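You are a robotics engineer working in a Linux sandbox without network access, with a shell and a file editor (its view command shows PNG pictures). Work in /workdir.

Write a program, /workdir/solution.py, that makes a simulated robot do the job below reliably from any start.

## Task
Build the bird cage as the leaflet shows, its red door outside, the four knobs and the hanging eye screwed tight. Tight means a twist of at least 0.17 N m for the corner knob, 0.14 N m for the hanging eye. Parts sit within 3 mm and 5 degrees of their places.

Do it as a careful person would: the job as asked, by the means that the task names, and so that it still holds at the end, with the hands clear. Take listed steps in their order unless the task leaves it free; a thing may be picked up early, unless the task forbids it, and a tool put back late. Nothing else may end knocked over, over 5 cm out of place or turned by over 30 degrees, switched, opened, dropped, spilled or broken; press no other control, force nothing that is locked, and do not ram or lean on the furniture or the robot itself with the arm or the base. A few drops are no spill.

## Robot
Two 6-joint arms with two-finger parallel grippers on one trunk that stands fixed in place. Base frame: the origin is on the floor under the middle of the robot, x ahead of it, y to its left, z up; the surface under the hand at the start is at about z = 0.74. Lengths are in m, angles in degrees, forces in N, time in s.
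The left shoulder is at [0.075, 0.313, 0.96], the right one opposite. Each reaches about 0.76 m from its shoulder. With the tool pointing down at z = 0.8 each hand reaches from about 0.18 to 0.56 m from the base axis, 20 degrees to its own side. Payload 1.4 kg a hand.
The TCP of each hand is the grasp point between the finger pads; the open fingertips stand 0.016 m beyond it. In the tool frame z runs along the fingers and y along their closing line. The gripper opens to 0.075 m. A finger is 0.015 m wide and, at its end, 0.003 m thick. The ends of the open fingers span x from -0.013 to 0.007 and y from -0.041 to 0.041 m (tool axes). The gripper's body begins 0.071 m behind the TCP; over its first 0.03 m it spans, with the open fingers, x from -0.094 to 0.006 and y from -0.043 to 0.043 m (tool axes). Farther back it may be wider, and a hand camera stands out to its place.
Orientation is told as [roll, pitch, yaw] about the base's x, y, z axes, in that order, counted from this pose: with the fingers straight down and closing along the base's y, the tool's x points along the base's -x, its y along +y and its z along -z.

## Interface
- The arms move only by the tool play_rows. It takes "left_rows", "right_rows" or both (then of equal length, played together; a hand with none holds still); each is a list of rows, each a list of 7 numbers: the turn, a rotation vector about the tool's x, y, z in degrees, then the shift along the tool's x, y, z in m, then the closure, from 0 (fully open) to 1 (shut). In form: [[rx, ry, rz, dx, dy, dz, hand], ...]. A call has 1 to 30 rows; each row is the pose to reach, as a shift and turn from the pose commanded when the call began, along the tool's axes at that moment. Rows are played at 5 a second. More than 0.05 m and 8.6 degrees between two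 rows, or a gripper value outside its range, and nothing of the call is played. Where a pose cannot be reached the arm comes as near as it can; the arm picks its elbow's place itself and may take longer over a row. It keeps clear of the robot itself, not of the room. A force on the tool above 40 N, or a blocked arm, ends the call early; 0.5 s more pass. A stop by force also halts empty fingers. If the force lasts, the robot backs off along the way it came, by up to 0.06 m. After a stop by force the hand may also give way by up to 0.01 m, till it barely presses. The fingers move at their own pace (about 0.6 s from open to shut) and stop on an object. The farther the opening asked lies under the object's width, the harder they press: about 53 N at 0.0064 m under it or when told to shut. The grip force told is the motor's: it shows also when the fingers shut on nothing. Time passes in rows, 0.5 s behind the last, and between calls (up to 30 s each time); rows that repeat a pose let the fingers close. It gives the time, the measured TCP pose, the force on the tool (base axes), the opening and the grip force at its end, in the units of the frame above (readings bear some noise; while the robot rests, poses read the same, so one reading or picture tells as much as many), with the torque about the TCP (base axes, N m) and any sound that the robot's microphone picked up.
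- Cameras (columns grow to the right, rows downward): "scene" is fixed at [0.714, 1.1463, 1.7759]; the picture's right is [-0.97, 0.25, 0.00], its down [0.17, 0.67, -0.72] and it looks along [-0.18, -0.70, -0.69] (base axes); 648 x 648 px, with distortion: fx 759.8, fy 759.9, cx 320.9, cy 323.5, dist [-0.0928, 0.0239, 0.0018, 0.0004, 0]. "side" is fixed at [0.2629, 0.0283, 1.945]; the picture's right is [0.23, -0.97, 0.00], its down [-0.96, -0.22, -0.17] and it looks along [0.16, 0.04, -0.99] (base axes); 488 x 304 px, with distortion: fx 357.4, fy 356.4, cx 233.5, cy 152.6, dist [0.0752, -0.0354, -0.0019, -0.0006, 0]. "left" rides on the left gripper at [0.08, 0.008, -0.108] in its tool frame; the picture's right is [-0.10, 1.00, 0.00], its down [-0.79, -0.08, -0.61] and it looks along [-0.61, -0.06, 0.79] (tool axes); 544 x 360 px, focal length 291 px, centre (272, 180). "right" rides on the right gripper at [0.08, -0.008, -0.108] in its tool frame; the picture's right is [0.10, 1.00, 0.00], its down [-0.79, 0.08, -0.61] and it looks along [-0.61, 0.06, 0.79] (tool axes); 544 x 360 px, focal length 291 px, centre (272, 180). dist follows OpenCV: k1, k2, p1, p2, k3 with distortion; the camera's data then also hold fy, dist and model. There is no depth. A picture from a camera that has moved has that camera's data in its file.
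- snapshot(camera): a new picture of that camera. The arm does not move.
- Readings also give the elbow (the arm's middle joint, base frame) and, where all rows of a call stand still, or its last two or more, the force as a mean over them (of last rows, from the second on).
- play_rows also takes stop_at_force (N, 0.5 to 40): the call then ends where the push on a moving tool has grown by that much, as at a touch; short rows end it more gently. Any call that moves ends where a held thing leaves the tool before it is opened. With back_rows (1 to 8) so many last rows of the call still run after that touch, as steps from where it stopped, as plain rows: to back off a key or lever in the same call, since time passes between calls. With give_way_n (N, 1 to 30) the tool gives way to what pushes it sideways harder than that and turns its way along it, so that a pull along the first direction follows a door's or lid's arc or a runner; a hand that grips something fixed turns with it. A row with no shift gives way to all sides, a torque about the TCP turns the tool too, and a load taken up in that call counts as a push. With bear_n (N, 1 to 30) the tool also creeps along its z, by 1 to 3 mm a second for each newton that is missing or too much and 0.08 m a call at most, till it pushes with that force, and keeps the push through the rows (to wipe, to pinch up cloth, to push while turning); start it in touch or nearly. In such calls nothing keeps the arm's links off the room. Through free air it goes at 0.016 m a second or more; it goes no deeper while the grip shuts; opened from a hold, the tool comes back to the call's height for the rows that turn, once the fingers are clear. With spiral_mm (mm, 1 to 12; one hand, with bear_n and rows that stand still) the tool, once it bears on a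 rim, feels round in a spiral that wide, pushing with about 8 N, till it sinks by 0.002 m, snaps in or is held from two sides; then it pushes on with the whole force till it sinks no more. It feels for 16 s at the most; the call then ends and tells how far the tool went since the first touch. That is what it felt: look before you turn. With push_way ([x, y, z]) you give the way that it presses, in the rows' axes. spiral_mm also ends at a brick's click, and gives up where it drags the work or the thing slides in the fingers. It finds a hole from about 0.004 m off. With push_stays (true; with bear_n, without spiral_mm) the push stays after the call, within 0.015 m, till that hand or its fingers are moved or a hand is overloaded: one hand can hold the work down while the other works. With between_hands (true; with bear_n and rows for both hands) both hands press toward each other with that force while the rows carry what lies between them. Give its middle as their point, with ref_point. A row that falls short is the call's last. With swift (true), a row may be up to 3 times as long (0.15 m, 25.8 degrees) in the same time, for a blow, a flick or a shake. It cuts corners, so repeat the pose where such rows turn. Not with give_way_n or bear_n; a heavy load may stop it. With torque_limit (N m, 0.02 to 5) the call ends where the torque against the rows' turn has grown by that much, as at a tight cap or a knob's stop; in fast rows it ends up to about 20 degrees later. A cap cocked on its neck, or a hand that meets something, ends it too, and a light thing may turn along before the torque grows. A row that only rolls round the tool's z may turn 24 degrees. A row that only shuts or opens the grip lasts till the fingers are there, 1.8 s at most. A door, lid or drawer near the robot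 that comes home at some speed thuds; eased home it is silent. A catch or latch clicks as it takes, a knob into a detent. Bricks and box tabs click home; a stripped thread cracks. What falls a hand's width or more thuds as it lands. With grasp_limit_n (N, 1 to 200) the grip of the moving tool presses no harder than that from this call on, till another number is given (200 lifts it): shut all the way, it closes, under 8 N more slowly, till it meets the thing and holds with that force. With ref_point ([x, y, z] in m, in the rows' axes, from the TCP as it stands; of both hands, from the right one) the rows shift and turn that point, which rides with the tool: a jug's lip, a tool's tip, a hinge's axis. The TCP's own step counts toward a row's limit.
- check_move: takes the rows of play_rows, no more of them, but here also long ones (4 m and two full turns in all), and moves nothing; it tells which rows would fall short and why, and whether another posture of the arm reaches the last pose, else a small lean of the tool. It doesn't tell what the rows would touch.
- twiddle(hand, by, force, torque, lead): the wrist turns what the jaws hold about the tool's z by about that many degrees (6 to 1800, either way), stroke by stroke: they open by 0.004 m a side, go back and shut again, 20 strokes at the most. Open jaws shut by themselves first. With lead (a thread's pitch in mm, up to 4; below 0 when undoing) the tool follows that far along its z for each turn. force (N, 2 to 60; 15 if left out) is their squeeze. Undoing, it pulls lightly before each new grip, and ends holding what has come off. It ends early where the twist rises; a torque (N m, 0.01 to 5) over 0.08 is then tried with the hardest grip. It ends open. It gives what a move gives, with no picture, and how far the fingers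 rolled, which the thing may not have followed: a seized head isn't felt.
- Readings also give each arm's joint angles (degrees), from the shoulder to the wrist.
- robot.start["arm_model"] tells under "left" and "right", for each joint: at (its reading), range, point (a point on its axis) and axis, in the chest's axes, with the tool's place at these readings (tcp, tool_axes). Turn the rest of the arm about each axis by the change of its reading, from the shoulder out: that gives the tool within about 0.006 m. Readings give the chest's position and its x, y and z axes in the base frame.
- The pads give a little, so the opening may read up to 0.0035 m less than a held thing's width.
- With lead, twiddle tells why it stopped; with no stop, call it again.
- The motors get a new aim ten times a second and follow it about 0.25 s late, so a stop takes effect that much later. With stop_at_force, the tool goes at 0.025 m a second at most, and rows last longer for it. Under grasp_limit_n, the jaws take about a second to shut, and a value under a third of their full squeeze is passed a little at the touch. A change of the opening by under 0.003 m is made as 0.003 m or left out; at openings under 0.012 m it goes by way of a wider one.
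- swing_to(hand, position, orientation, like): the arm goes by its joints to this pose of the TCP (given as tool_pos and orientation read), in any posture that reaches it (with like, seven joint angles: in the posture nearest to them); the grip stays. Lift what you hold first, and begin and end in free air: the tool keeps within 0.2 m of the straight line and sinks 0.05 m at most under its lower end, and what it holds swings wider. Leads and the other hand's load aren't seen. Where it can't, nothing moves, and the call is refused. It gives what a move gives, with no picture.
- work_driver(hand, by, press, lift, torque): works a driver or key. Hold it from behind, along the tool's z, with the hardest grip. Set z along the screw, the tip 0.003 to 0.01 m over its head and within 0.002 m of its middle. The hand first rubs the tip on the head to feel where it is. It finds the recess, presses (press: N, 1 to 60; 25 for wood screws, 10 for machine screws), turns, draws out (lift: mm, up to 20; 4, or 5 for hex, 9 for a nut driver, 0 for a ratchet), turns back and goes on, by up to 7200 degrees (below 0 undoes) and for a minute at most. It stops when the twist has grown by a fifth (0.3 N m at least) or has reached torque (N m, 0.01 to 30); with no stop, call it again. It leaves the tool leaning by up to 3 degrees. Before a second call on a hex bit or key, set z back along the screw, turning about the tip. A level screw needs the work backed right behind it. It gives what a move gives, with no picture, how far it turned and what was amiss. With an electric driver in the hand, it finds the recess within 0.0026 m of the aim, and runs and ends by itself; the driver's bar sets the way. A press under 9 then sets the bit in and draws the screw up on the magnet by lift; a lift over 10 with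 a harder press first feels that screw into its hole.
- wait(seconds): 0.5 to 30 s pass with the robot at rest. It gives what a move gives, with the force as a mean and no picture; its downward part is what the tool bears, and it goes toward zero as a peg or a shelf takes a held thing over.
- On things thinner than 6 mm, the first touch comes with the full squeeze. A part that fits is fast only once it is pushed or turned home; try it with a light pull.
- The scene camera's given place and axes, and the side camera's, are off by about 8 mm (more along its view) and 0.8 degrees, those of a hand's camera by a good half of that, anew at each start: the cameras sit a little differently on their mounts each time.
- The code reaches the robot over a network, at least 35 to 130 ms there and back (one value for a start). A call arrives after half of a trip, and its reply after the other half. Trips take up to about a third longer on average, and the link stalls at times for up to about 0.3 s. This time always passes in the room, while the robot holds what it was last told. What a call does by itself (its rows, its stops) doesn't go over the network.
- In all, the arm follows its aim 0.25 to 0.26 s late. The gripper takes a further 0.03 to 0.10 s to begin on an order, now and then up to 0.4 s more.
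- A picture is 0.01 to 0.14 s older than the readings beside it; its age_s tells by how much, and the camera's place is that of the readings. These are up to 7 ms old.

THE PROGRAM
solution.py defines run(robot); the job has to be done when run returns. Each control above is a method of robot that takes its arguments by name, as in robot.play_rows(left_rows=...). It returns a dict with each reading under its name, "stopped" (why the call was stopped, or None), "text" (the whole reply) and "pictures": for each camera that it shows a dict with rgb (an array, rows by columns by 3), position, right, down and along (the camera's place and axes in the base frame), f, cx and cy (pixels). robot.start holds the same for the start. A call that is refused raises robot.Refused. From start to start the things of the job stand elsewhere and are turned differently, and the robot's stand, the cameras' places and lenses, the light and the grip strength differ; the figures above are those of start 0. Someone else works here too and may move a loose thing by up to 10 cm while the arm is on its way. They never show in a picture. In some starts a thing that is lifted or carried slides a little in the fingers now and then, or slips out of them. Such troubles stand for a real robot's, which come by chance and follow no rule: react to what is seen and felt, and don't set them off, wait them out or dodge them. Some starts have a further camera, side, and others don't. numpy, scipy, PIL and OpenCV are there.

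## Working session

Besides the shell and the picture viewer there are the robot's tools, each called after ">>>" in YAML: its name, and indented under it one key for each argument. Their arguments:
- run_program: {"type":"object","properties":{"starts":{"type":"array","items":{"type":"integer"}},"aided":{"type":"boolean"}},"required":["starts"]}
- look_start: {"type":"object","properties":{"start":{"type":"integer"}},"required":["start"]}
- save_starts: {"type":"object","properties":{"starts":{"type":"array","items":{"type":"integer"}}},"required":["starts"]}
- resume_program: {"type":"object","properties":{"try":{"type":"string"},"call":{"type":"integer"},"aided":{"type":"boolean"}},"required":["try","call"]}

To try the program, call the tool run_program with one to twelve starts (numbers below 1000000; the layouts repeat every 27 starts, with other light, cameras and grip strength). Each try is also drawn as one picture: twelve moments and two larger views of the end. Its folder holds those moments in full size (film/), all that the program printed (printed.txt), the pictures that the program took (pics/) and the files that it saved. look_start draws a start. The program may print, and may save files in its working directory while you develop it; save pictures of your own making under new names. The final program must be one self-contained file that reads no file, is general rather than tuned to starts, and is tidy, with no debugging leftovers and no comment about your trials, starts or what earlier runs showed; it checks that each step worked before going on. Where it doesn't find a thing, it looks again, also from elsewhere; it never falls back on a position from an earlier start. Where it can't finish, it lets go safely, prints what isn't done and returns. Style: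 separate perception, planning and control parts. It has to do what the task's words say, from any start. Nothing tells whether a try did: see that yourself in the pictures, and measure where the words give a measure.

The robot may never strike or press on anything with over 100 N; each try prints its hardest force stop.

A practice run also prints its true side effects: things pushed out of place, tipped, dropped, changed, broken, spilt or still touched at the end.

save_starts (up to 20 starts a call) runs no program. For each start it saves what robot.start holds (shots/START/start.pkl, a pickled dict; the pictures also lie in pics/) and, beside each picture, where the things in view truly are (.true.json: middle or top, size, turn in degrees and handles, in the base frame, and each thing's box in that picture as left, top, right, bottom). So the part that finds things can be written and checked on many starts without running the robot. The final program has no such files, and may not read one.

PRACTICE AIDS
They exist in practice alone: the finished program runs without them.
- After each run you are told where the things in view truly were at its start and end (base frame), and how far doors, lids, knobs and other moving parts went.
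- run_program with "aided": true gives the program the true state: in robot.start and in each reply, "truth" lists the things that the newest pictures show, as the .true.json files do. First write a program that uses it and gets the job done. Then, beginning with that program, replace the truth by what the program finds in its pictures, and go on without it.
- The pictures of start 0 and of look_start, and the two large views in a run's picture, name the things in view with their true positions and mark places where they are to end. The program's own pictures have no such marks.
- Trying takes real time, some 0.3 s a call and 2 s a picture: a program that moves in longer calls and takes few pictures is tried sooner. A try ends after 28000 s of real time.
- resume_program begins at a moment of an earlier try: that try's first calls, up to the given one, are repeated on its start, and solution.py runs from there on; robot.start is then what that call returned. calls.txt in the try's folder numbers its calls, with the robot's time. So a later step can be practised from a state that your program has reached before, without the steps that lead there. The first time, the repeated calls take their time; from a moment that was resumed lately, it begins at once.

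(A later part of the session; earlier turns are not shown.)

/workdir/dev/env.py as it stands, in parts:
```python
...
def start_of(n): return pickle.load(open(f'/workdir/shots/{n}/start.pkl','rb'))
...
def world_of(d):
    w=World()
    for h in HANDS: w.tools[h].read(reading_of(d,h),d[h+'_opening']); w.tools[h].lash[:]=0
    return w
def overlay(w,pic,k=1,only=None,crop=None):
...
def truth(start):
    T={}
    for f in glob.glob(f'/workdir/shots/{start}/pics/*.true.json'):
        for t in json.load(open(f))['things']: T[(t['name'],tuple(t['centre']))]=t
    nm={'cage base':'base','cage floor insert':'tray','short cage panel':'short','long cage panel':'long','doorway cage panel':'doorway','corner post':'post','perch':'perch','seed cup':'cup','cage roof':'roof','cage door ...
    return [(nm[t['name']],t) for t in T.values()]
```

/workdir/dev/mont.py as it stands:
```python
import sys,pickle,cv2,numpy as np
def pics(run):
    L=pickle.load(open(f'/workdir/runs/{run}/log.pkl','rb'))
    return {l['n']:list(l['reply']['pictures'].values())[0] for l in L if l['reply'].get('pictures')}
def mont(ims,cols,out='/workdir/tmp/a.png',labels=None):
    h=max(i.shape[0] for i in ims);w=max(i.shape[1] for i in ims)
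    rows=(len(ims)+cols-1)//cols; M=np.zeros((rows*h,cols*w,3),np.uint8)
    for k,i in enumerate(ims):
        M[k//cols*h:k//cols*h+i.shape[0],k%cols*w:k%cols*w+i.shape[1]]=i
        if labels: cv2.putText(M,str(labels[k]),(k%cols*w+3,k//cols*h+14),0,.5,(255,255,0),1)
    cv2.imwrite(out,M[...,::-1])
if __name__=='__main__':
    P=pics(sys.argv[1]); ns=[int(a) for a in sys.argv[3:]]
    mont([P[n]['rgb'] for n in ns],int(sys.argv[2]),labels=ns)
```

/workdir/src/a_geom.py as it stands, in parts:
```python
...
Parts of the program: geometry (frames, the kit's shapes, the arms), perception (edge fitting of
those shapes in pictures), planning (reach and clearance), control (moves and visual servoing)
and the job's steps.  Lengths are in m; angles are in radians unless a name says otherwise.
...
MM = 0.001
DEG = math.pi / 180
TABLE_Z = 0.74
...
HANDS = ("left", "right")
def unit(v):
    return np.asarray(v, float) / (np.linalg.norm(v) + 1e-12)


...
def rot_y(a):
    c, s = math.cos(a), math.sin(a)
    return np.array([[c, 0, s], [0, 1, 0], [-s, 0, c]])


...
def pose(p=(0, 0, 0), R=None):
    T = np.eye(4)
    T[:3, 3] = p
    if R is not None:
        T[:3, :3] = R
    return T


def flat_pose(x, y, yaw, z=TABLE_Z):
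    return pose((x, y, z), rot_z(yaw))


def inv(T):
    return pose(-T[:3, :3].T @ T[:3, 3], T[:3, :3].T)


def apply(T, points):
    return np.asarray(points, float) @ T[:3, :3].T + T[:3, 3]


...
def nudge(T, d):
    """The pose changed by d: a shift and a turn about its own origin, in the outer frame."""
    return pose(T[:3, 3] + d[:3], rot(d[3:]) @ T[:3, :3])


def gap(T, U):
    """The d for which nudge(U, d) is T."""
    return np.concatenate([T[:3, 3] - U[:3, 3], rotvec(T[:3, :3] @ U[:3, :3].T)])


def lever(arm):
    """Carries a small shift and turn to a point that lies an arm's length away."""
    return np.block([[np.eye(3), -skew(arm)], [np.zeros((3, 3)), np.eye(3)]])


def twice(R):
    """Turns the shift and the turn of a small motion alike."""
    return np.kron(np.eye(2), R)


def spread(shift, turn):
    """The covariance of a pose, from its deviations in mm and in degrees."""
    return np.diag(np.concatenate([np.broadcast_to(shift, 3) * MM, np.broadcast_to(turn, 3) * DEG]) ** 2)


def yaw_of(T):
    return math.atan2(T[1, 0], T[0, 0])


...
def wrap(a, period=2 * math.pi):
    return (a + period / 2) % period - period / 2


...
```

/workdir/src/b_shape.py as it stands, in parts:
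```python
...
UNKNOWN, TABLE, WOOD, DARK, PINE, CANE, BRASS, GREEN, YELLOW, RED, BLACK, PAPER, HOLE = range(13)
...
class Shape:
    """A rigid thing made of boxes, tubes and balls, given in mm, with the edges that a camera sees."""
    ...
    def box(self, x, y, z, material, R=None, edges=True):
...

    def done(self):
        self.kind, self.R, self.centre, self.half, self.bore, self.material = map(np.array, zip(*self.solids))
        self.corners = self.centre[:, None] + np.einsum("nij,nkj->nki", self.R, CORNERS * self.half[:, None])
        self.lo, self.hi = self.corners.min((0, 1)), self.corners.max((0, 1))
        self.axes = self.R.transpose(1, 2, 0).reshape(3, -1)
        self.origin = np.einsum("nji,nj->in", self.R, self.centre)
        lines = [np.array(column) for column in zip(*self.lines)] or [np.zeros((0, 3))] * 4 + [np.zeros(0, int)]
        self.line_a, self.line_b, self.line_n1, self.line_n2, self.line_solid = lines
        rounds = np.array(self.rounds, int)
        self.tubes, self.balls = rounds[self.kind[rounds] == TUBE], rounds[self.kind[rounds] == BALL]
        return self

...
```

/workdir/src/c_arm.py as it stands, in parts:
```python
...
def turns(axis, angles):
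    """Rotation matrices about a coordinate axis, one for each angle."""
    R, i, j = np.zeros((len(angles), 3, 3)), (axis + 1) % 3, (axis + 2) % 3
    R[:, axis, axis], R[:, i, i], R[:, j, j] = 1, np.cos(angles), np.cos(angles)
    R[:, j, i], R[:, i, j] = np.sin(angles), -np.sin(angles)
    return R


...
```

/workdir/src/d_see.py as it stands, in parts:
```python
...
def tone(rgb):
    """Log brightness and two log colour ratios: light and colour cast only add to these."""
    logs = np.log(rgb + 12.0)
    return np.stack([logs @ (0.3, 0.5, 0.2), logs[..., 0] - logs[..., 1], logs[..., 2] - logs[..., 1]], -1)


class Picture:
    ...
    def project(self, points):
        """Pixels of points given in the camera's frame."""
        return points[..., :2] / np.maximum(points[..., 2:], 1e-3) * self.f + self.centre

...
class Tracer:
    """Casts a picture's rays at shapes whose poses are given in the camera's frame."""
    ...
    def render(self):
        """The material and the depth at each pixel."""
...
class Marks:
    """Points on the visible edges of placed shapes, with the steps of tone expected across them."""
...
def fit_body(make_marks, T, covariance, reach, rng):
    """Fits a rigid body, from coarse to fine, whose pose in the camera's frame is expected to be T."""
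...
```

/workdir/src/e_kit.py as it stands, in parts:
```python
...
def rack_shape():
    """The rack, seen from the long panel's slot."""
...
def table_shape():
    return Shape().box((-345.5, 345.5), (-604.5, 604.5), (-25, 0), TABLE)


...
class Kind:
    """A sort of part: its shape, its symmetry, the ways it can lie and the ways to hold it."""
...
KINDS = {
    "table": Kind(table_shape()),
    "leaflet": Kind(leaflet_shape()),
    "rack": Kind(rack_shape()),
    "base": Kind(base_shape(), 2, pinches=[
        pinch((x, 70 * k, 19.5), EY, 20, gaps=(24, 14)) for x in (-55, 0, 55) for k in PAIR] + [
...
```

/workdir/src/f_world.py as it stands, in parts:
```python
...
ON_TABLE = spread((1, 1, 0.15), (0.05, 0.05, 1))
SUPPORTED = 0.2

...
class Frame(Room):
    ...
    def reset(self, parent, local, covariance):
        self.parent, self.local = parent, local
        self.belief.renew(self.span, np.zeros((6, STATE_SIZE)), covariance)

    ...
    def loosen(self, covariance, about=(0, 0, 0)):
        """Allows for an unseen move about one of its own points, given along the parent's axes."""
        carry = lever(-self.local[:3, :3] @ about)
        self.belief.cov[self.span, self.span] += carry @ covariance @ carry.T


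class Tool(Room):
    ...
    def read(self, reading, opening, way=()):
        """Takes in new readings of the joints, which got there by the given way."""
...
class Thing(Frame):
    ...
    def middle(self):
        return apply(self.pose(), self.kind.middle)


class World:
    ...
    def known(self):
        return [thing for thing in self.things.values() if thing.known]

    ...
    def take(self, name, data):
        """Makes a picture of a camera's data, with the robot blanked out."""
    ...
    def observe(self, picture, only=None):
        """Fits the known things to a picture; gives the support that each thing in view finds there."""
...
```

```bash
cd /workdir/src; cat > g_find.py <<'EOF'


# ---------------------------------------------------------------------------- perception: finding things

def likeness(tones, material):
    """The probability density of tones under a material."""
    x, y = unit(TONES[material, 1:] - GREY)
    scaled = (tones - TONES[material]) @ (np.array([(1, 0, 0), (0, x, -y), (0, y, x)]) / TONE_SPREADS[material])
    return np.exp(-0.5 * (scaled ** 2).sum(-1)) / (15.7 * TONE_SPREADS[material].prod())


class Chart:
    """How much better each material explains each pixel than the things that are known do."""

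    def __init__(self, picture, into, things):
        self.picture, self.into = picture, into
        self.placed = [(thing.kind.shape, into @ thing.pose()) for thing in things]
        shown, self.depth = np.zeros_like(picture.sight, np.uint8), np.full_like(picture.sight, 9)
        if things:
            shown, self.depth = Tracer(picture, self.placed).render()
        tones = tone(picture.smooth)
        cast, sample = np.zeros(3), tones[::4, ::4][np.isin(shown[::4, ::4], (UNKNOWN, TABLE))]
        for _ in range(4):
            weights = likeness(sample - cast, TABLE)
            cast = weights @ (sample - TONES[TABLE]) * (0.4, 0.7, 0.7) / (weights.sum() + 2000)
        like = np.array([likeness(tones - cast, material) for material in range(len(TONES))], np.float32)
        expected = np.max([like[m] * cv2.dilate(np.uint8(shown == m), np.ones((3, 3))) for m in np.unique(shown)], 0)
        self.gain = np.log((like + 0.4) / (expected + 0.4))
        self.gain[:, (shown == PAPER) | (picture.sight < 50)] = 0

    def score(self, kind, poses, count):
        """How well each of the poses explains the picture's colours."""
        chosen = np.linspace(0, len(kind.points) - 1, count).astype(int)
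        poses = self.into @ poses
        turn = poses[:, :3, :3].transpose(0, 2, 1)
        points = kind.points[chosen] @ turn + poses[:, None, :3, 3]
        depth = np.maximum(points[..., 2], 0.03)
        area = np.maximum(-(kind.normals[chosen] @ turn * points).sum(2), 0) / depth ** 3
        u, v = np.rint(self.picture.project(points)).astype(int).transpose(2, 0, 1)
        inside = (u >= 0) & (v >= 0) & (u < self.picture.width) & (v < self.picture.height)
        u, v = u * inside, v * inside
        gain = self.gain[kind.materials[chosen], v, u] * (inside & (depth < self.depth[v, u] + 0.01))
        pixels = area.sum(1) * kind.area * len(kind.points) / count * self.picture.f ** 2
        return (gain * area).sum(1) / (area.sum(1) + 1e-9) * np.log1p(pixels / 100) / 3

    def support(self, kind, T, rng):
        """The best support that the picture's edges give to a pose near T, weighted by their number."""
        others = len(self.placed)
        guess, evidence = fit_body(lambda U: Marks(self.picture, self.placed + [(kind.shape, U)], [others]), self.into @ T,
                                   spread(3, min(6, 0.25 / kind.radius)), np.clip(0.006 * self.picture.f / np.linalg.norm(
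                                       (self.into @ T)[:3, 3]), 5, 20), rng)
        return (evidence.support - SUPPORTED) * math.log1p(evidence.count / 20) if evidence else 0.0


class Finder:
    """Searches pictures for things that lie at unknown places."""

    def __init__(self, world):
        self.world, self.rng = world, world.rng

    def charts(self, pictures, without=()):
        things = [thing for thing in self.world.known() if thing not in without]
        return [Chart(picture, inv(picture.place if picture.name in HANDS else picture.camera.pose()), things)
                for picture in pictures]

    def ground(self, points, kind):
        """The height of the table, or of a flat thing on it, under points."""
        height = np.full(points.shape[:-1], TABLE_Z)
        for thing in (self.world.things[name] for name in ("rack", "base")):
            if thing.known and kind.radius < 0.13:
                shape = thing.kind.shape
                over = (np.abs(apply(inv(thing.pose()), points) - shape.centre[0]) < shape.half[0])[..., :2].all(-1)
                height[over] = TABLE_Z + 2 * shape.half[0, 2]
        return height

    def lay(self, kind, rests, places):
        """Poses of a kind at rest, from rows of x, y and yaw."""
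        poses = np.tile(np.eye(4), (len(places), 1, 1))
        poses[:, :3, :3], poses[:, :2, 3] = turns(2, places[:, 2]), places[:, :2]
        poses[:, 2, 3] = self.ground(poses[:, :3, 3], kind)
        return poses @ np.array(kind.rests)[rests]

    def guesses(self, kind, chart, count):
        """Rests and places that put a point of the kind on a pixel of that point's colour."""
        material = np.bincount(kind.materials).argmax()
        odds = np.maximum(chart.gain[material].ravel() - 0.7, 0).astype(float) ** 2 + 1e-9
        v, u = np.divmod(self.rng.choice(len(odds), count, p=odds / odds.sum()), chart.picture.width)
        rests, yaw = self.rng.integers(len(kind.rests), size=count), self.rng.uniform(-math.pi, math.pi, count)
        rest = np.array(kind.rests)[rests]
        spot = kind.points[self.rng.choice(np.flatnonzero(kind.materials == material), count)]
        spot = np.einsum("nij,nj->ni", turns(2, yaw), np.einsum("nij,nj->ni", rest[:, :3, :3], spot) + rest[:, :3, 3])
        camera = inv(chart.into)
        rays = chart.picture.rays(np.column_stack([u, v])) @ camera[:3, :3].T
        hits = camera[:3, 3] + rays * ((TABLE_Z + spot[:, 2] - camera[2, 3]) / np.minimum(rays[:, 2], -0.05))[:, None]
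        return rests, np.column_stack([(hits - spot)[:, :2], yaw])

    def search(self, kind, charts, allowed, tries=6):
        """The likeliest resting poses of a kind with their scores, the best first."""
        def score(rests, places, count):
            poses = self.lay(kind, rests, places)
            return sum(chart.score(kind, poses, count) for chart in charts) - 99.0 * ~allowed(places)

        rests, places = map(np.concatenate, zip(*(self.guesses(kind, chart, 12000 // len(charts)) for chart in charts)))
        rests, places = rests[allowed(places)][:5000], places[allowed(places)][:5000]
        scores, found = score(rests, places, 60), []
        while len(found) < tries and scores.max(initial=-99) > -50:
            best = scores.argmax()
            rest, cloud = rests[best], places[best:best + 1]
            for size in (0.2, 0.12, 0.07, 0.04, 0.025):
                jitter = self.rng.normal(size=(120, 3)) * size * (kind.radius, kind.radius, 1.6)
                cloud = np.vstack([cloud, cloud[self.rng.integers(len(cloud), size=120)] + jitter])
                merits = score(np.full(len(cloud), rest), cloud, 240)
                cloud = cloud[np.argsort(-merits)[:8]]
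            T = self.lay(kind, [rest], cloud[:1])[0]
            found.append((merits.max() + 2 * sum(chart.support(kind, T, self.rng) for chart in charts), T))
            period = 2 * math.pi / len(kind.twins) if kind.rests[rest][2, 2] > 0.99 else 2 * math.pi
            for centre in (places[best], cloud[0]):
                alike = (rests == rest) & (np.abs(wrap(places[:, 2] - centre[2], period)) < 35 * DEG)
                scores[alike & (np.linalg.norm(places[:, :2] - centre[:2], axis=1) < kind.radius)] = -99
        return sorted(found, key=lambda pair: -pair[0])

    def on_table(self, places):
        table = self.world.things["table"]
        if not table.known:
            return (places[:, 0] > 0.2) & (places[:, 0] < 0.95) & (np.abs(places[:, 1]) < 0.8)
        local = apply(inv(table.pose()), places * (1, 1, 0))
        return (np.abs(local) < table.kind.shape.hi)[:, :2].all(1)

    def find(self, thing, charts, near=None, within=0.15, least=0.6):
        """Puts a thing where the charts show it, clear of others of its kind; tells whether they do."""
        others = [other.middle()[:2] for other in self.world.known() if other.kind is thing.kind and other is not thing]

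        def allowed(places):
            ok = self.on_table(places)
            for other in others:
                ok &= np.linalg.norm(places[:, :2] - other, axis=1) > thing.kind.radius
            return ok if near is None else ok & (np.linalg.norm(places[:, :2] - near[:2], axis=1) < within)

        found = self.search(thing.kind, charts, allowed)
        self.scores = [score for score, _ in found]
        if not found or found[0][0] < least:
            return False
        loose = thing.kind.radius < 0.05
        thing.reset(self.world.room, found[0][1], spread((0, 0, 0.1), 0.05))
        thing.loosen(spread((5, 5, 1.5), (5, 5, 12)) if loose else spread((12, 12, 0), (0, 0, 3)), thing.kind.middle)
        thing.known = True
        return True
EOF
cd ../dev; cat > t.py <<'EOF'
from env import *
RACK={'long':(0,0,-90),'doorway':(-60,0,-90),'short 1':(-120,0,-90),'short 2':(-180,0,-90),'perch 1':(-120,148,-90),'perch 2':(-200,148,-90),
 'post 1':(-250,-85,0),'post 2':(-250,-28.3,0),'post 3':(-250,28.3,0),'post 4':(-250,85,0)}
ims=[]
for s in map(int,sys.argv[1:]):
    t=time.time(); d=start_of(s); w=world_of(d); F=Finder(w); tr=truth(s)
    pics=[w.take(n,d['pictures'][n]) for n in ('scene','side') if n in d['pictures']]
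    rack=w.things['rack']; ok=F.find(rack,F.charts(pics)); c=[x['centre'] for n,x in tr if n=='long'][0]
    print(s,ok,np.array(F.scores),(rack.pose()[:2,3]-c[:2])*1e3,yaw_of(rack.pose())/DEG,round(time.time()-t,1))
EOF
python t.py 0 1 2 3 4 5 6 7 8 9 10 11
```

```text
0 True [8.84 6.51 6.21 5.91 5.89 5.33] [-254.34   87.9 ] 179.793418917899 0.7
1 True [8.23 8.23 7.57 6.78 6.78 6.44] [-272.19   87.65] -179.40132646722193 0.6
2 True [ 1.7   0.98  0.6   0.51 -0.26 -0.33] [11.31 -3.98] 2.003984491773909 0.7
3 True [4.18 3.89 3.58 3.47 2.81 2.12] [-1.94 -2.82] 3.4354769420567233 0.6
4 True [8.56 8.47 8.47 5.59 5.54 5.41] [-265.06   85.78] 178.7124486558042 0.7
5 True [3.77 2.88 2.82 2.79 1.9  1.89] [-17.95  -3.19] -0.693180349649127 0.6
6 True [7.28 6.99 6.95 6.33 5.42 4.73] [-251.31   66.68] -176.31420358741838 0.6
7 True [7.25 6.87 6.39 6.34 5.44 5.39] [-141.61  -87.25] -90.33361134004838 0.7
8 True [9.16 7.45 7.3  6.42 6.13 5.9 ] [-261.37   92.36] 177.04657820036746 0.6
9 True [5.97 5.59 5.55 4.8  4.66 2.45] [8.01 3.4 ] 1.8182514246345212 0.7
10 True [7.39 6.92 6.74 6.43 5.79 5.7 ] [-257.33   85.05] -178.77164027936408 0.6
11 True [7.98 7.97 7.05 6.93 6.05 5.54] [-264.8   79.1] 179.18922309668105 0.7
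```

```bash
cd /workdir/src; python - <<'EOF'
s=open('b_shape.py').read()
s=s.replace('''    def done(self):''','''    def include(self, other, T):
        """Adds the solids of another shape that stands at the pose T."""
        first, R = len(self.solids), T[:3, :3]
        self.solids += [(kind, R @ axes, apply(T, centre), *rest) for kind, axes, centre, *rest in other.solids]
        self.lines += [(apply(T, a), apply(T, b), R @ n1, R @ n2, first + solid) for a, b, n1, n2, solid in other.lines]
        self.rounds += [first + solid for solid in other.rounds]
        return self

    def done(self):''')
open('b_shape.py','w').write(s)
s=open('e_kit.py').read()
s+='''

def slot(x, y, z, yaw=0):
    return flat_pose(x * MM, y * MM, yaw * DEG, z * MM)


# Where the rack keeps its parts.
SLOTS = {"long": slot(0, 0, 8, -90), "doorway": slot(-60, 0, 8, -90), "short 1": slot(-180, 0, 8, -90), "short 2": slot(-120, 0, 8, -90),
         "perch 1": slot(-200, 148, 8, -90), "perch 2": slot(-120, 148, 8, -90), "post 1": slot(-250, -85, 8),
         "post 2": slot(-250, -28.3, 8), "post 3": slot(-250, 28.3, 8), "post 4": slot(-250, 85, 8)}
FULL_RACK = Kind(functools.reduce(lambda shape, name: shape.include(KINDS[name.split()[0]].shape, SLOTS[name]), SLOTS, rack_shape()))
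'''
open('e_kit.py','w').write(s)
s=open('g_find.py').read()
s=s.replace('''    def find(self, thing, charts, near=None, within=0.15, least=0.6):''','''    def find(self, thing, charts, near=None, within=0.15, least=0.6, looks=None):''')
s=s.replace("found = self.search(thing.kind, charts, allowed)","found = self.search(looks or thing.kind, charts, allowed)")
s=s.replace("        material = np.bincount(kind.materials).argmax()\n","        material = np.bincount(kind.materials, (kind.normals[:, 2] > 0.5) + 0.3).argmax()\n")
open('g_find.py','w').write(s)
EOF
cd ../dev; cat > t.py <<'EOF'
from env import *
ims=[]
for s in map(int,sys.argv[1:]):
    t=time.time(); d=start_of(s); w=world_of(d); F=Finder(w); tr=truth(s)
    pics=[w.take(n,d['pictures'][n]) for n in ('scene','side') if n in d['pictures']]
    rack=w.things['rack']; ok=F.find(rack,F.charts(pics),looks=FULL_RACK); c=[x['centre'] for n,x in tr if n=='long'][0]
    print(s,ok,np.array(F.scores),(rack.pose()[:2,3]-c[:2])*1e3,round(yaw_of(rack.pose())/DEG,1),round(time.time()-t,1),end=' ')
    for n,T in SLOTS.items(): w.things[n].reset(rack,T,spread((.3,.3,.1),(.15,.15,1 if 'perch' not in n else 5))); w.things[n].known=True
    for p in pics: r=w.observe(p); print(np.array(list(r.values())).mean().round(2),end=' ')
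    print((rack.pose()[:2,3]-c[:2])*1e3,round(yaw_of(rack.pose())/DEG,1),round(time.time()-t,1))
EOF
python t.py $(seq 0 39)
```

```text
0 True [6.96 6.03 3.48 3.11 3.11 2.93] [1.46 2.76] -1.4 0.8 0.35 0.27 [ 1.87 -3.3 ] -0.1 1.1
1 True [7.84 7.8  3.79 3.53 3.5  3.14] [-8.04 -2.34] -1.1 0.7 0.4 0.29 [-6.03 -2.04] -0.7 1.0
2 False [ 0.36 -0.85 -1.12 -1.13 -1.14 -1.32] [-630. -280.] 0.0 0.8 0.09 0.07 [-629.97 -280.05] 0.2 1.8
3 True [3.55 3.4  1.45 1.04 1.   0.86] [-7.01 11.99] 4.0 0.7 0.22 0.23 [-5.18 -0.06] 0.1 1.0
4 True [7.25 7.05 6.8  4.53 3.86 3.38] [ 0.67 -5.13] -2.6 0.7 0.26 0.22 [-1.38 -5.66] -0.3 1.0
5 True [ 3.42  1.91  0.24  0.08  0.08 -0.02] [-22.74  -0.07] -1.9 0.7 0.32 0.29 [-6.37 -3.53] 0.2 1.0
6 True [4.47 4.34 3.65 3.21 3.17 3.15] [-3.14 -3.66] -11.3 0.7 0.3 0.25 [-1.72  0.06] 0.1 1.0
7 True [6.6  5.87 5.6  3.62 3.59 3.53] [ 9.28 -9.77] -6.9 0.8 0.33 0.3 [4.52 4.73] 0.2 1.1
8 True [7.76 7.76 5.95 4.46 4.31 3.74] [-4.67 12.03] 1.2 0.7 0.26 0.28 [-7.44 -0.51] 0.0 1.0
9 True [6.81 4.07 3.3  2.41 2.39 2.36] [-1.55  7.92] 2.1 0.7 0.28 0.32 [-5.67 -0.6 ] 0.2 1.0
10 True [6.87 6.79 3.54 3.09 3.   2.75] [12.52 20.78] -2.5 0.7 0.37 0.27 [2.57 7.35] -0.3 0.9
11 True [7.66 7.64 4.   3.94 3.82 3.2 ] [3.37 0.09] -1.4 0.8 0.37 0.31 [-0.87 -9.25] -0.2 1.0
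12 True [ 1.64  1.28  1.26  1.08  0.67 -0.01] [-12.46   2.27] -9.6 0.7 0.21 0.3 [2.7  4.88] -0.7 1.0
13 True [5.27 4.81 3.8  3.75 3.72 2.47] [  3.98 -16.67] -8.7 0.8 0.28 0.32 [ 0.11 -8.04] -0.2 1.0
14 True [6.   4.44 4.25 4.24 4.08 3.54] [-12.52 -18.14] -8.7 0.8 0.3 0.27 [-5.7   1.51] 0.1 1.1
15 True [6.27 6.12 3.86 3.78 3.63 3.58] [ -1.54 -14.6 ] -8.5 0.8 0.36 0.3 [-1.33 -0.68] -0.1 1.1
16 True [ 2.6  -0.01 -0.62 -0.92 -0.95 -2.49] [  1.77 -16.97] -1.3 0.7 0.28 0.32 [-2.41 -9.11] -0.4 1.0
17 True [6.85 6.46 5.36 4.09 3.99 3.43] [-1.04  4.45] 6.1 0.7 0.26 0.29 [-3.45 -7.24] 0.6 1.0
18 True [5.22 5.15 5.14 1.44 0.93 0.66] [11.19 -1.8 ] -0.3 0.7 0.36 0.3 [ 6.84 -1.95] 0.0 1.0
19 True [5.25 5.18 1.89 1.8  1.66 1.56] [-0.09  3.17] 1.1 0.7 0.18 0.32 [-4.01  4.68] 0.6 1.1
20 True [5.94 5.71 4.18 3.65 2.82 2.61] [-0.67 29.75] -4.2 0.7 0.31 0.31 [ 2.45 12.99] 0.4 1.1
21 True [5.38 4.03 2.4  2.32 2.23 2.1 ] [ -8.68 -20.48] -0.7 0.8 0.33 0.27 [ 3.99 -6.01] 0.2 1.0
22 True [ 1.68 -0.47 -0.94 -1.18 -1.2  -1.45] [-14.24 -17.27] -5.8 0.7 0.32 0.31 [ -5.79 -10.76] -0.8 1.0
23 True [6.53 6.49 3.04 3.02 2.47 2.27] [-12.06   2.96] 0.3 0.7 0.34 0.3 [-11.91  -7.21] -0.4 1.0
24 True [7.9  5.8  4.47 4.4  3.54 3.19] [1.43 5.43] -1.1 0.8 0.31 0.29 [-2.19  0.35] -0.3 1.1
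25 True [6.68 5.74 4.28 4.24 4.04 3.6 ] [-3.53 -0.48] -5.0 0.7 0.32 0.3 [-0.15 -1.6 ] -0.3 1.0
26 True [5.48 5.32 3.96 3.67 2.64 2.61] [11.39 22.02] 1.4 0.7 0.25 0.27 [-4.76 -2.98] 0.3 1.0
27 True [5.74 5.67 3.54 3.45 3.37 2.68] [ -7.69 -10.06] -2.4 0.7 0.29 0.27 [-5.   -8.83] -0.1 1.0
28 True [4.95 4.93 3.73 3.63 3.17 2.61] [4.59 5.63] -11.1 0.8 0.34 0.3 [2.81 2.53] -0.9 1.1
29 True [4.15 3.73 3.26 3.17 3.16 2.6 ] [-1.48 -7.36] -15.9 0.7 0.11 0.12 [-15.38 -19.8 ] -14.4 2.1
30 True [7.41 7.37 3.41 3.15 3.04 2.93] [ -7.07 -10.87] -3.1 0.7 0.28 0.29 [-5.41 -0.89] -0.3 1.0
31 True [7.18 6.98 5.26 5.01 4.66 4.02] [-6.08  4.  ] 4.6 0.8 0.38 0.28 [-4.24 -0.54] -0.0 1.1
32 True [4.67 4.14 3.92 2.99 2.52 2.46] [ -7.13 -21.31] -5.3 0.7 0.28 0.27 [-4.06 -1.62] 0.2 1.0
33 True [4.85 4.72 4.68 3.47 3.24 2.88] [31.92  0.68] 3.8 0.7 0.35 0.28 [ 7.74 -6.19] -0.0 1.0
34 True [4.4  4.2  2.8  2.72 2.66 2.02] [-10.34   1.12] -6.5 0.7 0.27 0.22 [-1.82  4.8 ] -0.3 1.0
35 True [9.82 9.82 5.45 4.8  4.79 4.26] [-8.14 -1.57] 1.5 0.7 0.39 0.31 [-4.52 -2.31] -0.1 1.0
36 True [4.46 3.93 3.75 3.68 3.67 2.69] [-3.89  3.84] -8.3 0.7 0.26 0.26 [-3.02 -0.09] -0.7 1.0
37 True [8.18 8.14 6.94 3.92 3.23 2.94] [2.89 0.51] -0.3 0.8 0.31 0.25 [-1.32 -0.44] -0.0 1.1
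38 True [6.42 6.35 3.77 3.59 2.61 2.19] [-4.19 12.26] -3.1 0.7 0.31 0.3 [-1.55 -1.75] 0.1 1.0
39 True [3.79 1.29 0.55 0.38 0.29 0.16] [-3.99  9.52] -0.3 0.8 0.36 0.32 [-6.01 -0.24] -0.6 1.0
```

```bash
cd /workdir/dev; cat > t2.py <<'EOF'
from env import *
ims=[]
for s in (2,12,22):
    d=start_of(s); w=world_of(d); F=Finder(w)
    p=w.take('scene',d['pictures']['scene']); c=F.charts([p])[0]
    ims.append(cv2.resize(overlay(w,p),(430,430),interpolation=cv2.INTER_AREA)); 
for s in (2,12,22):
    d=start_of(s); w=world_of(d); F=Finder(w)
    p=w.take('scene',d['pictures']['scene']); c=F.charts([p])[0]
    ims.append(cv2.resize(np.clip(np.stack([c.gain[WOOD],c.gain[PINE],c.gain[TABLE]],-1)*80,0,255).astype('uint8'),(430,430),interpolation=cv2.INTER_AREA))
mont(ims,3)
EOF
python t2.py
```

```text
(no output)
```

View /workdir/tmp/a.png

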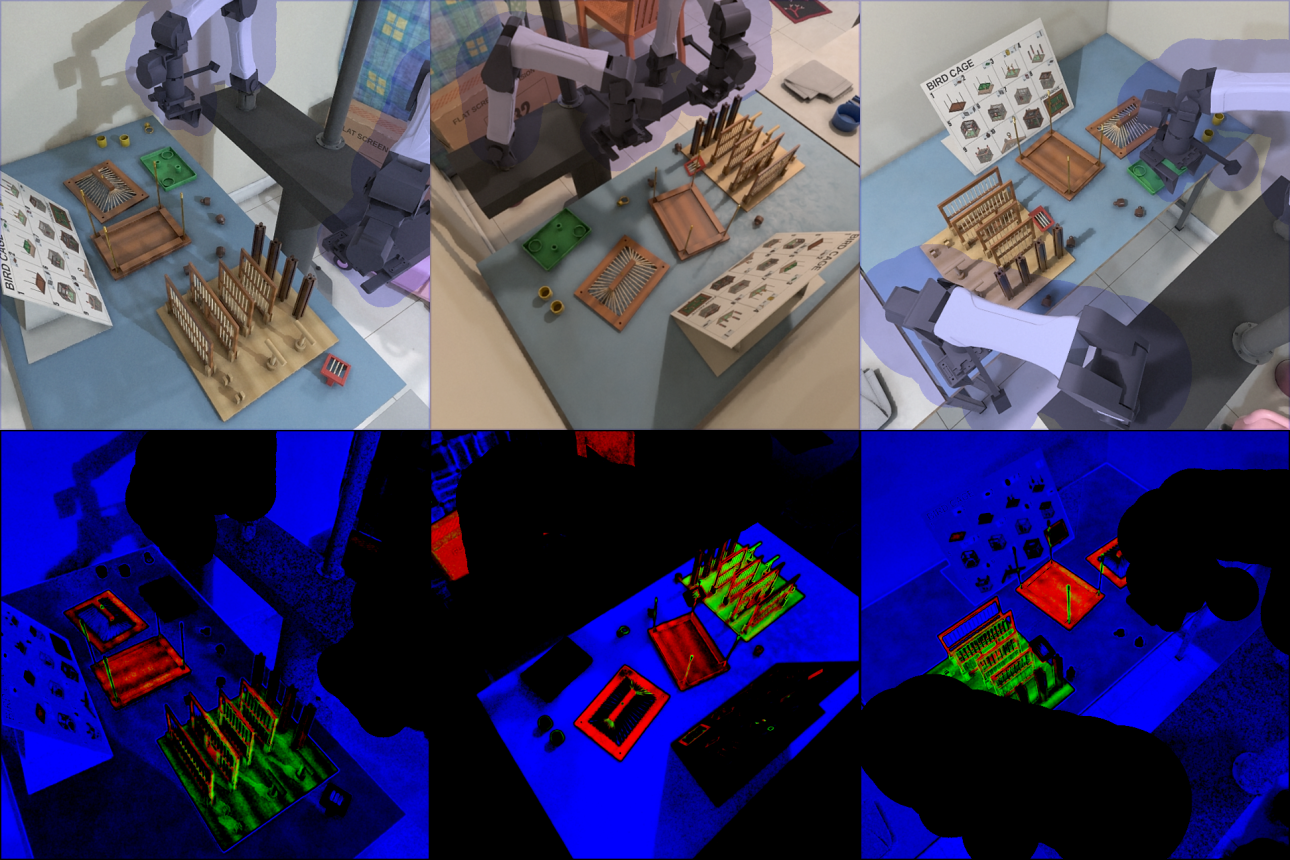

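```bash
cd /workdir/src; python - <<'EOF'
s=open('g_find.py').read()
s=s.replace('''        cast, sample = np.zeros(3), tones[::4, ::4][np.isin(shown[::4, ::4], (UNKNOWN, TABLE))]
''','''        v, u = np.mgrid[:picture.height:4, :picture.width:4].reshape(2, -1)
        ahead = (np.abs(self.hits(u, v, TABLE_Z)[:, :2] - (0.6, 0)) < (0.25, 0.45)).all(1)
        bare = (shown[v, u] == TABLE) | ahead & (shown[v, u] == UNKNOWN)
        cast, sample = np.zeros(3), tones[v, u][bare & (picture.sight[v, u] > 50)]
''')
s=s.replace('''    def score(self, kind, poses, count):''','''    def hits(self, u, v, height):
        """Where the rays of pixels meet a level plane."""
        camera = inv(self.into)
        rays = self.picture.rays(np.column_stack([u, v])) @ camera[:3, :3].T
        return camera[:3, 3] + rays * ((height - camera[2, 3]) / np.minimum(rays[:, 2], -0.05))[:, None]

    def score(self, kind, poses, count):''')
s=s.replace('''        camera = inv(chart.into)
        rays = chart.picture.rays(np.column_stack([u, v])) @ camera[:3, :3].T
        hits = camera[:3, 3] + rays * ((TABLE_Z + spot[:, 2] - camera[2, 3]) / np.minimum(rays[:, 2], -0.05))[:, None]
        return rests, np.column_stack([(hits - spot)[:, :2], yaw])
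''','''        return rests, np.column_stack([(chart.hits(u, v, TABLE_Z + spot[:, 2]) - spot)[:, :2], yaw])
''')
a=s.index('    def support(self, kind, T, rng):'); b=s.index('class Finder:')
s=s[:a]+'''    def support(self, kind, T, rng):
        """The best support that the picture's edges give to a pose near T, weighted by their number, and that pose."""
        slip, tip = 2 + 60 * kind.radius, 0.5 if kind.radius > 0.05 else 5
        carry = twice(self.into[:3, :3]) @ lever(-T[:3, :3] @ kind.middle)
        reach = np.clip(2.5 * slip * MM * self.picture.f / np.linalg.norm(apply(self.into @ T, kind.middle)), 5, 30)
        guess, evidence = fit_body(lambda U: Marks(self.picture, self.placed + [(kind.shape, U)], [len(self.placed)]),
                                   self.into @ T, carry @ spread((slip, slip, 2), (tip, tip, 8)) @ carry.T, reach, rng)
        if evidence is None:
            return 0.0, T
        return (evidence.support - SUPPORTED) * math.log1p(evidence.count / 20), inv(self.into) @ nudge(guess, evidence.move)


'''+s[b:]
s=s.replace('''            found.append((merits.max() + 2 * sum(chart.support(kind, T, self.rng) for chart in charts), T))
''','''            supports, fitted = zip(*(chart.support(kind, T, self.rng) for chart in charts))
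            U = fitted[np.argmax(supports)]
            cloud[0] = (*apply(U, kind.middle)[:2], cloud[0, 2] + gap(U, T)[5])
            found.append((merits.max() + 4 * sum(supports), self.lay(kind, [rest], cloud[:1])[0]))
''')
open('g_find.py','w').write(s)
EOF
cd ../dev; python t.py $(seq 0 39) | cut -c1-140
```

```text
0 True [9.57 9.49 9.38 9.36 2.87 1.21] [9.78 8.31] 0.4 1.2 0.35 0.27 [ 3.54 -2.95] -0.0 1.5
1 True [9.93 9.68 3.36 2.   1.51 1.27] [-9.63  6.42] -0.8 0.9 0.39 0.29 [-6.41  0.04] -0.6 1.2
2 True [9.02 8.93 2.35 1.61 1.21 0.9 ] [-0.63  5.86] -0.2 1.1 0.31 0.31 [-0.59  1.03] -0.1 1.4
3 True [ 4.19  4.17  3.97  0.41 -0.32 -0.44] [-1.23 -0.03] -0.3 0.8 0.22 0.22 [-2.12 -1.43] -0.1 1.1
4 True [8.8  8.73 3.05 2.27 2.04 1.59] [ -1.84 -12.12] -0.6 1.0 0.25 0.23 [-2.75 -8.23] -0.2 1.3
5 True [ 7.46  7.46  1.01  0.13 -0.01 -0.23] [-14.58  -0.33] -0.1 1.0 0.32 0.29 [-4.74 -4.18] 0.2 1.3
6 True [8.26 8.18 2.86 2.78 1.79 1.34] [15.4  -8.68] 1.0 0.8 0.3 0.25 [ 0.72 -5.88] 0.3 1.1
7 True [9.92 6.81 1.93 1.87 1.64 1.5 ] [19.75 17.4 ] 0.9 1.2 0.33 0.3 [5.6  7.37] 0.4 1.4
8 True [8.95 8.87 3.14 3.02 1.53 1.51] [-11.13   0.37] 0.0 1.0 0.26 0.28 [-8.92 -4.39] -0.1 1.2
9 True [8.55 2.21 1.8  1.13 0.47 0.34] [1.46 4.36] -0.2 1.0 0.28 0.32 [-4.47 -0.01] 0.1 1.3
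10 True [9.34 2.77 1.22 1.08 0.95 0.81] [12.11  9.19] -0.6 0.9 0.37 0.27 [2.54 3.58] -0.3 1.1
11 True [10.71 10.66  2.75  2.53  1.91  1.14] [  2.95 -16.37] -0.1 1.1 0.37 0.31 [ -1.54 -14.78] -0.3 1.3
12 True [ 3.73  0.07 -0.28 -0.29 -0.57 -1.19] [0.21 1.11] -0.4 0.8 0.2 0.3 [ 1.52 -2.06] -0.6 1.1
13 True [9.49 9.41 8.89 2.6  2.5  1.92] [11.06 -7.97] -0.5 1.1 0.28 0.32 [-0.14 -9.73] -0.0 1.3
14 True [10.28 10.18  8.97  3.14  2.33  1.4 ] [-2.68  2.87] -0.1 1.2 0.3 0.27 [-4.91  2.3 ] 0.3 1.4
15 True [11.66 11.6   3.19  2.1   2.06  1.86] [10.04 10.54] 0.0 1.2 0.36 0.31 [-0.42  1.44] 0.1 1.5
16 True [8.21 8.09 1.04 0.77 0.62 0.31] [  2.29 -22.09] -0.6 1.0 0.28 0.33 [ -2.13 -10.69] -0.3 1.3
17 True [10.35 10.25  3.19  2.28  2.24  1.72] [5.35 3.96] 1.1 1.0 0.26 0.29 [-1.46 -4.85] 0.5 1.3
18 True [9.93 9.79 9.64 2.75 1.9  1.68] [13.25 -4.89] 0.3 0.9 0.36 0.3 [ 7.36 -2.8 ] 0.0 1.1
19 True [ 6.2   6.12  5.59  1.28  0.07 -0.41] [-4.86 -5.14] 0.2 1.0 0.18 0.32 [-4.84  2.87] 0.6 1.4
20 True [9.04 6.61 3.12 2.79 1.5  1.4 ] [-4.79 -1.29] -0.4 1.2 0.32 0.31 [-1.2  2.8] 0.1 1.5
21 True [8.69 8.48 8.39 1.79 1.59 1.57] [-1.07 -0.19] 0.2 1.1 0.33 0.27 [ 7.68 -0.33] 0.3 1.4
22 True [ 6.37  6.3  -0.29 -0.41 -0.65 -0.96] [-6.06 -8.95] -0.8 0.9 0.32 0.31 [ -4.91 -10.54] -0.7 1.1
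23 True [8.71 8.59 8.57 2.54 1.6  0.57] [-15.05   0.91] -0.8 0.9 0.34 0.3 [-12.66  -7.16] -0.4 1.1
24 True [10.48 10.46 10.09  3.39  2.    1.51] [ 9.65 -2.08] -0.2 1.0 0.3 0.29 [-0.27 -1.82] -0.3 1.3
25 True [10.32 10.16  2.48  2.4   1.89  1.73] [ 4.89 -7.58] -0.1 1.0 0.32 0.31 [ 0.91 -5.57] -0.2 1.3
26 True [6.38 6.29 2.74 2.2  0.5  0.25] [ 7.53 16.13] 0.1 1.0 0.25 0.27 [-5.11 -4.09] 0.2 1.3
27 True [8.2  8.06 2.12 1.34 0.5  0.47] [-11.64 -14.5 ] -0.2 1.2 0.29 0.27 [ -6.26 -10.77] -0.1 1.5
28 True [7.97 6.92 5.49 2.14 1.86 1.18] [ 11.49 -10.25] -1.0 1.1 0.34 0.3 [ 1.7  -6.83] -0.9 1.4
29 True [3.78 3.53 2.6  1.71 1.69 0.55] [ 9.34 -0.08] -4.9 1.0 0.26 0.26 [-1.13  6.05] 0.0 1.3
30 True [8.92 8.8  2.11 1.77 1.61 1.12] [-3.46  2.44] -0.7 1.2 0.28 0.29 [-5.1   1.03] -0.3 1.5
31 True [11.72 11.68 11.64  3.9   3.2   2.36] [-13.43  -3.1 ] -0.4 1.3 0.38 0.27 [-5.92  0.23] -0.1 1.7
32 True [7.63 3.79 2.05 1.11 0.77 0.68] [-9.81  4.03] 0.4 1.1 0.28 0.27 [-6.04  1.66] 0.3 1.4
33 True [9.26 9.25 9.22 9.16 2.66 1.58] [-7.53 -3.33] -0.3 1.2 0.34 0.29 [-2.18 -5.17] -0.2 1.6
34 True [7.78 1.77 1.54 1.35 0.64 0.1 ] [-0.75 -4.1 ] -0.4 0.9 0.27 0.22 [-0.91  0.44] -0.1 1.2
35 True [12.29 12.22  5.48  2.96  2.82  2.58] [-9.44 -1.5 ] -0.1 1.0 0.39 0.31 [-4.69 -1.39] -0.1 1.3
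36 True [8.11 7.87 2.64 2.45 0.77 0.67] [-15.21  -0.75] -1.1 0.9 0.26 0.26 [-7.83 -5.31] -0.6 1.2
37 True [9.87 9.86 9.75 3.03 2.36 1.64] [1.61 3.51] -0.3 1.3 0.31 0.25 [-1.64  0.11] -0.0 1.6
38 True [9.18 9.1  8.49 2.61 2.43 0.95] [-2.03 14.84] -0.0 1.0 0.31 0.3 [-1.65 -2.4 ] 0.2 1.3
39 True [8.12 7.94 1.72 1.63 1.62 0.44] [-2.39  5.33] -0.7 1.3 0.36 0.32 [-5.49 -0.79] -0.6 1.6
```

```bash
cd /workdir/dev; sed -i 's/^SUPPORTED = 0.2/SUPPORTED = 0.16/' ../src/f_world.py; cat > t.py <<'EOF'
from env import *
ims=[]
for s in map(int,sys.argv[1:]):
    t=time.time(); d=start_of(s); w=world_of(d); F=Finder(w); tr=truth(s)
    pics=[w.take(n,d['pictures'][n]) for n in ('scene','side') if n in d['pictures']]
    rack=w.things['rack']; ok=F.find(rack,F.charts(pics),looks=FULL_RACK); c=[x['centre'] for n,x in tr if n=='long'][0]
    for n,T in SLOTS.items(): w.things[n].reset(rack,T,spread((.3,.3,.1),(.15,.15,1 if 'perch' not in n else 5))); w.things[n].known=True
    for p in pics: r=w.observe(p)
    tb=w.things['table']; tb.reset(rack,pose((.0095,-.2585,0)),spread((20,20,.1),(.02,.02,.2))); tb.known=True
    r=[w.observe(p,[tb])[tb] for p in pics]
    print(s,c[:2],'table',np.array(r),tb.local[:2,3]*1e3,end=' ')
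    lf=w.things['leaflet']; ok=F.find(lf,F.charts(pics)); print(ok,np.array(F.scores[:3]),(lf.pose()[:2,3]-tb.pose()[:2,3])*1e3,round(yaw_of(lf.pose())/DEG,1))
    ims+=[overlay(w,p) for p in pics[:1]]
mont(ims[:4],2)
EOF
python t.py 0 1 2 12 3 4 5 6 7 8 9 10 11
```

```text
0 [0.63, 0.43] table [0.56 0.53] [   1.28 -261.62] True [18.48 18.45 18.44] [112.05 -59.27] 0.4
1 [0.63, 0.38] table [0.49 0.37] [  -0.11 -258.4 ] True [17.59 17.58 17.52] [119.99  -3.3 ] -8.0
2 [0.63, 0.28] table [0.62 0.45] [   1.42 -258.76] True [17.38 17.07 17.05] [118.62 -83.9 ] -4.6
12 [0.58, 0.33] table [0.57 0.46] [   7.34 -256.99] True [18.9  18.86 18.72] [126.17 -42.26] -3.0
3 [0.63, 0.33] table [0.62 0.51] [   0.88 -259.34] True [18.39 18.39  7.44] [128.1  -49.04] -1.6
4 [0.58, 0.33] table [0.51 0.28] [  14.19 -260.34] True [19.7  19.66 14.3 ] [124.24 -62.96] -0.4
5 [0.58, 0.28] table [0.52 0.58] [   9.92 -272.03] True [5.97 5.88 5.64] [183.64  65.79] -17.1
6 [0.63, 0.23] table [0.53 0.39] [   9.53 -263.74] True [18.95 18.76 18.48] [126.04 -19.49] 3.9
7 [0.58, 0.33] table [0.66 0.37] [   1.21 -260.16] True [18.34 18.26 16.81] [136.37 -35.19] 1.3
8 [0.58, 0.38] table [0.48 0.44] [   0.35 -260.27] True [19.1  18.52 12.7 ] [120.59   5.62] -5.9
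9 [0.63, 0.28] table [0.48 0.34] [  -3.12 -268.38] True [18.44 18.36 17.7 ] [150.88 -50.31] 0.7
10 [0.68, 0.23] table [0.45 0.48] [   0.74 -264.82] True [19.08 18.61 18.26] [143.08 -54.48] -0.8
11 [0.68, 0.38] table [0.5  0.35] [   0.61 -262.71] True [18.76 11.87 11.07] [ 73.77 -58.68] -4.9
```

View /workdir/tmp/a.png

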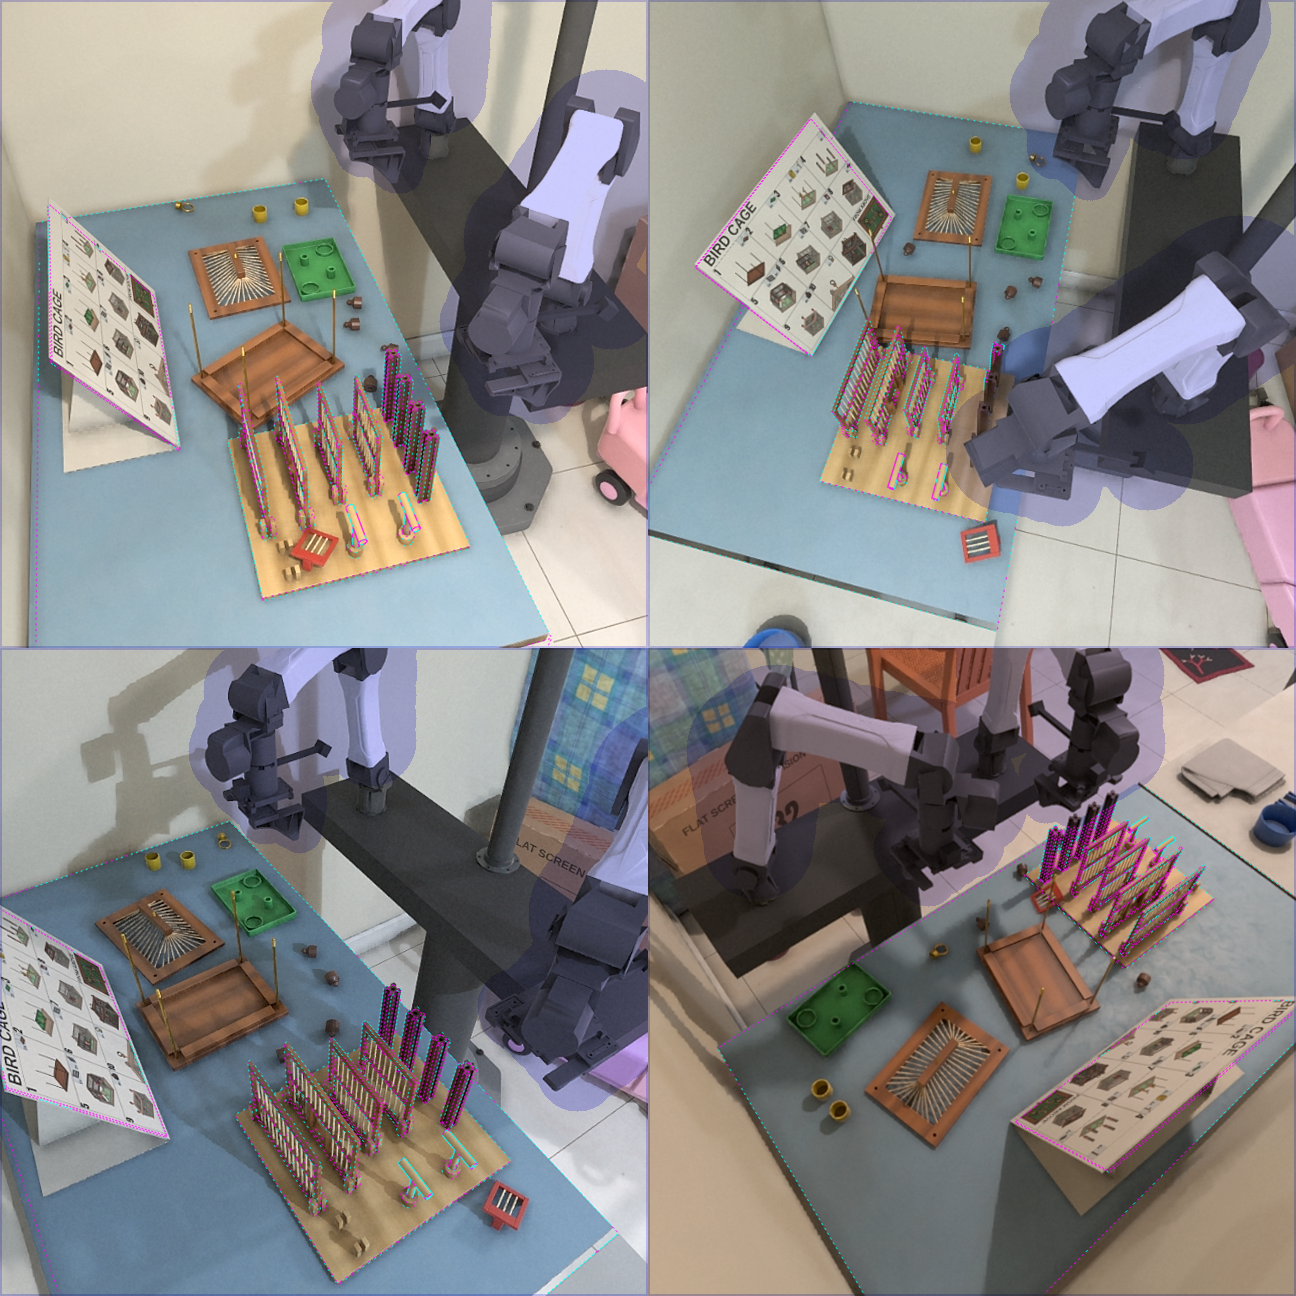

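```bash
cd /workdir/dev; sed -i 's/box((-345.5, 345.5), (-604.5, 604.5)/box((-350, 350), (-600, 600)/' ../src/e_kit.py; cat > t.py <<'EOF'
from env import *
W=[]
for s in (0,1,2,12,3,4,6,7,8,9):
    t=time.time(); d=start_of(s); w=world_of(d); F=Finder(w); tr=truth(s)
    pics=[w.take(n,d['pictures'][n]) for n in ('scene','side') if n in d['pictures']]
    rack=w.things['rack']; ok=F.find(rack,F.charts(pics),looks=FULL_RACK); c=[x['centre'] for n,x in tr if n=='long'][0]
    for n,T in SLOTS.items(): w.things[n].reset(rack,T,spread((.3,.3,.1),(.15,.15,1 if 'perch' not in n else 5))); w.things[n].known=True
    for p in pics: r=w.observe(p)
    tb=w.things['table']; tb.reset(rack,pose((.0,-.26,0)),spread((20,20,.1),(.02,.02,.2))); tb.known=True
    r=[w.observe(p,[tb])[tb] for p in pics]
    print(s,c[:2],'table',np.array(r),tb.local[:2,3]*1e3)
    lf=w.things['leaflet']; ok=F.find(lf,F.charts(pics)); W.append((w,pics,lf.local.copy()))
for tilt in(60,62,65,68):
  for L,H in((297,205),(297,210),(290,205),(305,210)):
    sh=Shape().box((0,L),(-H,H),(-1,0),PAPER,rot_y(-tilt*DEG)); K=Kind(sh); R=[]
    for w,pics,T in W:
        lf=w.things['leaflet']; lf.kind=K; lf.reset(w.room,T,spread((15,15,.5),(.1,.1,3))); st=pickle.dumps((w.belief.cov,[(o.local if hasattr(o,'local') else None) for o in w.belief.owners]))
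        import copy; w2,p2=copy.deepcopy((w,pics)); l2=w2.things['leaflet']
        R+=[w2.observe(p,[l2]).get(l2,0) for p in p2]
    print(tilt,L,H,np.mean(R))
EOF
python t.py
```

```text
0 [0.63, 0.43] table [0.73 0.62] [   5.89 -265.7 ]
1 [0.63, 0.38] table [0.57 0.51] [   5.66 -265.07]
2 [0.63, 0.28] table [0.71 0.51] [   5.87 -263.65]
12 [0.58, 0.33] table [0.78 0.52] [   4.92 -263.15]
3 [0.63, 0.33] table [0.79 0.6 ] [   4.89 -264.35]
4 [0.58, 0.33] table [0.53 0.57] [   5.82 -263.72]
6 [0.63, 0.23] table [0.68 0.49] [   5.64 -260.25]
7 [0.58, 0.33] table [0.66 0.47] [   5.52 -265.9 ]
8 [0.58, 0.38] table [0.71 0.54] [   5.56 -264.42]
9 [0.63, 0.28] table [0.63 0.44] [   5.66 -264.24]
60 297 205 0.45326049568324844
60 297 210 0.49084817294313554
60 290 205 0.3847031903806738
60 305 210 0.620985044125168
62 297 205 0.3699843593844814
62 297 210 0.42401189323980565
62 290 205 0.38032788803393364
62 305 210 0.4986263928674732
65 297 205 0.34948017478232163
65 297 210 0.3521288106069093
65 290 205 0.36551512028312133
65 305 210 0.3551061302287835
68 297 205 0.32468124253037184
68 297 210 0.33695667508499694
68 290 205 0.32738738819981533
68 305 210 0.3106975765886957
```

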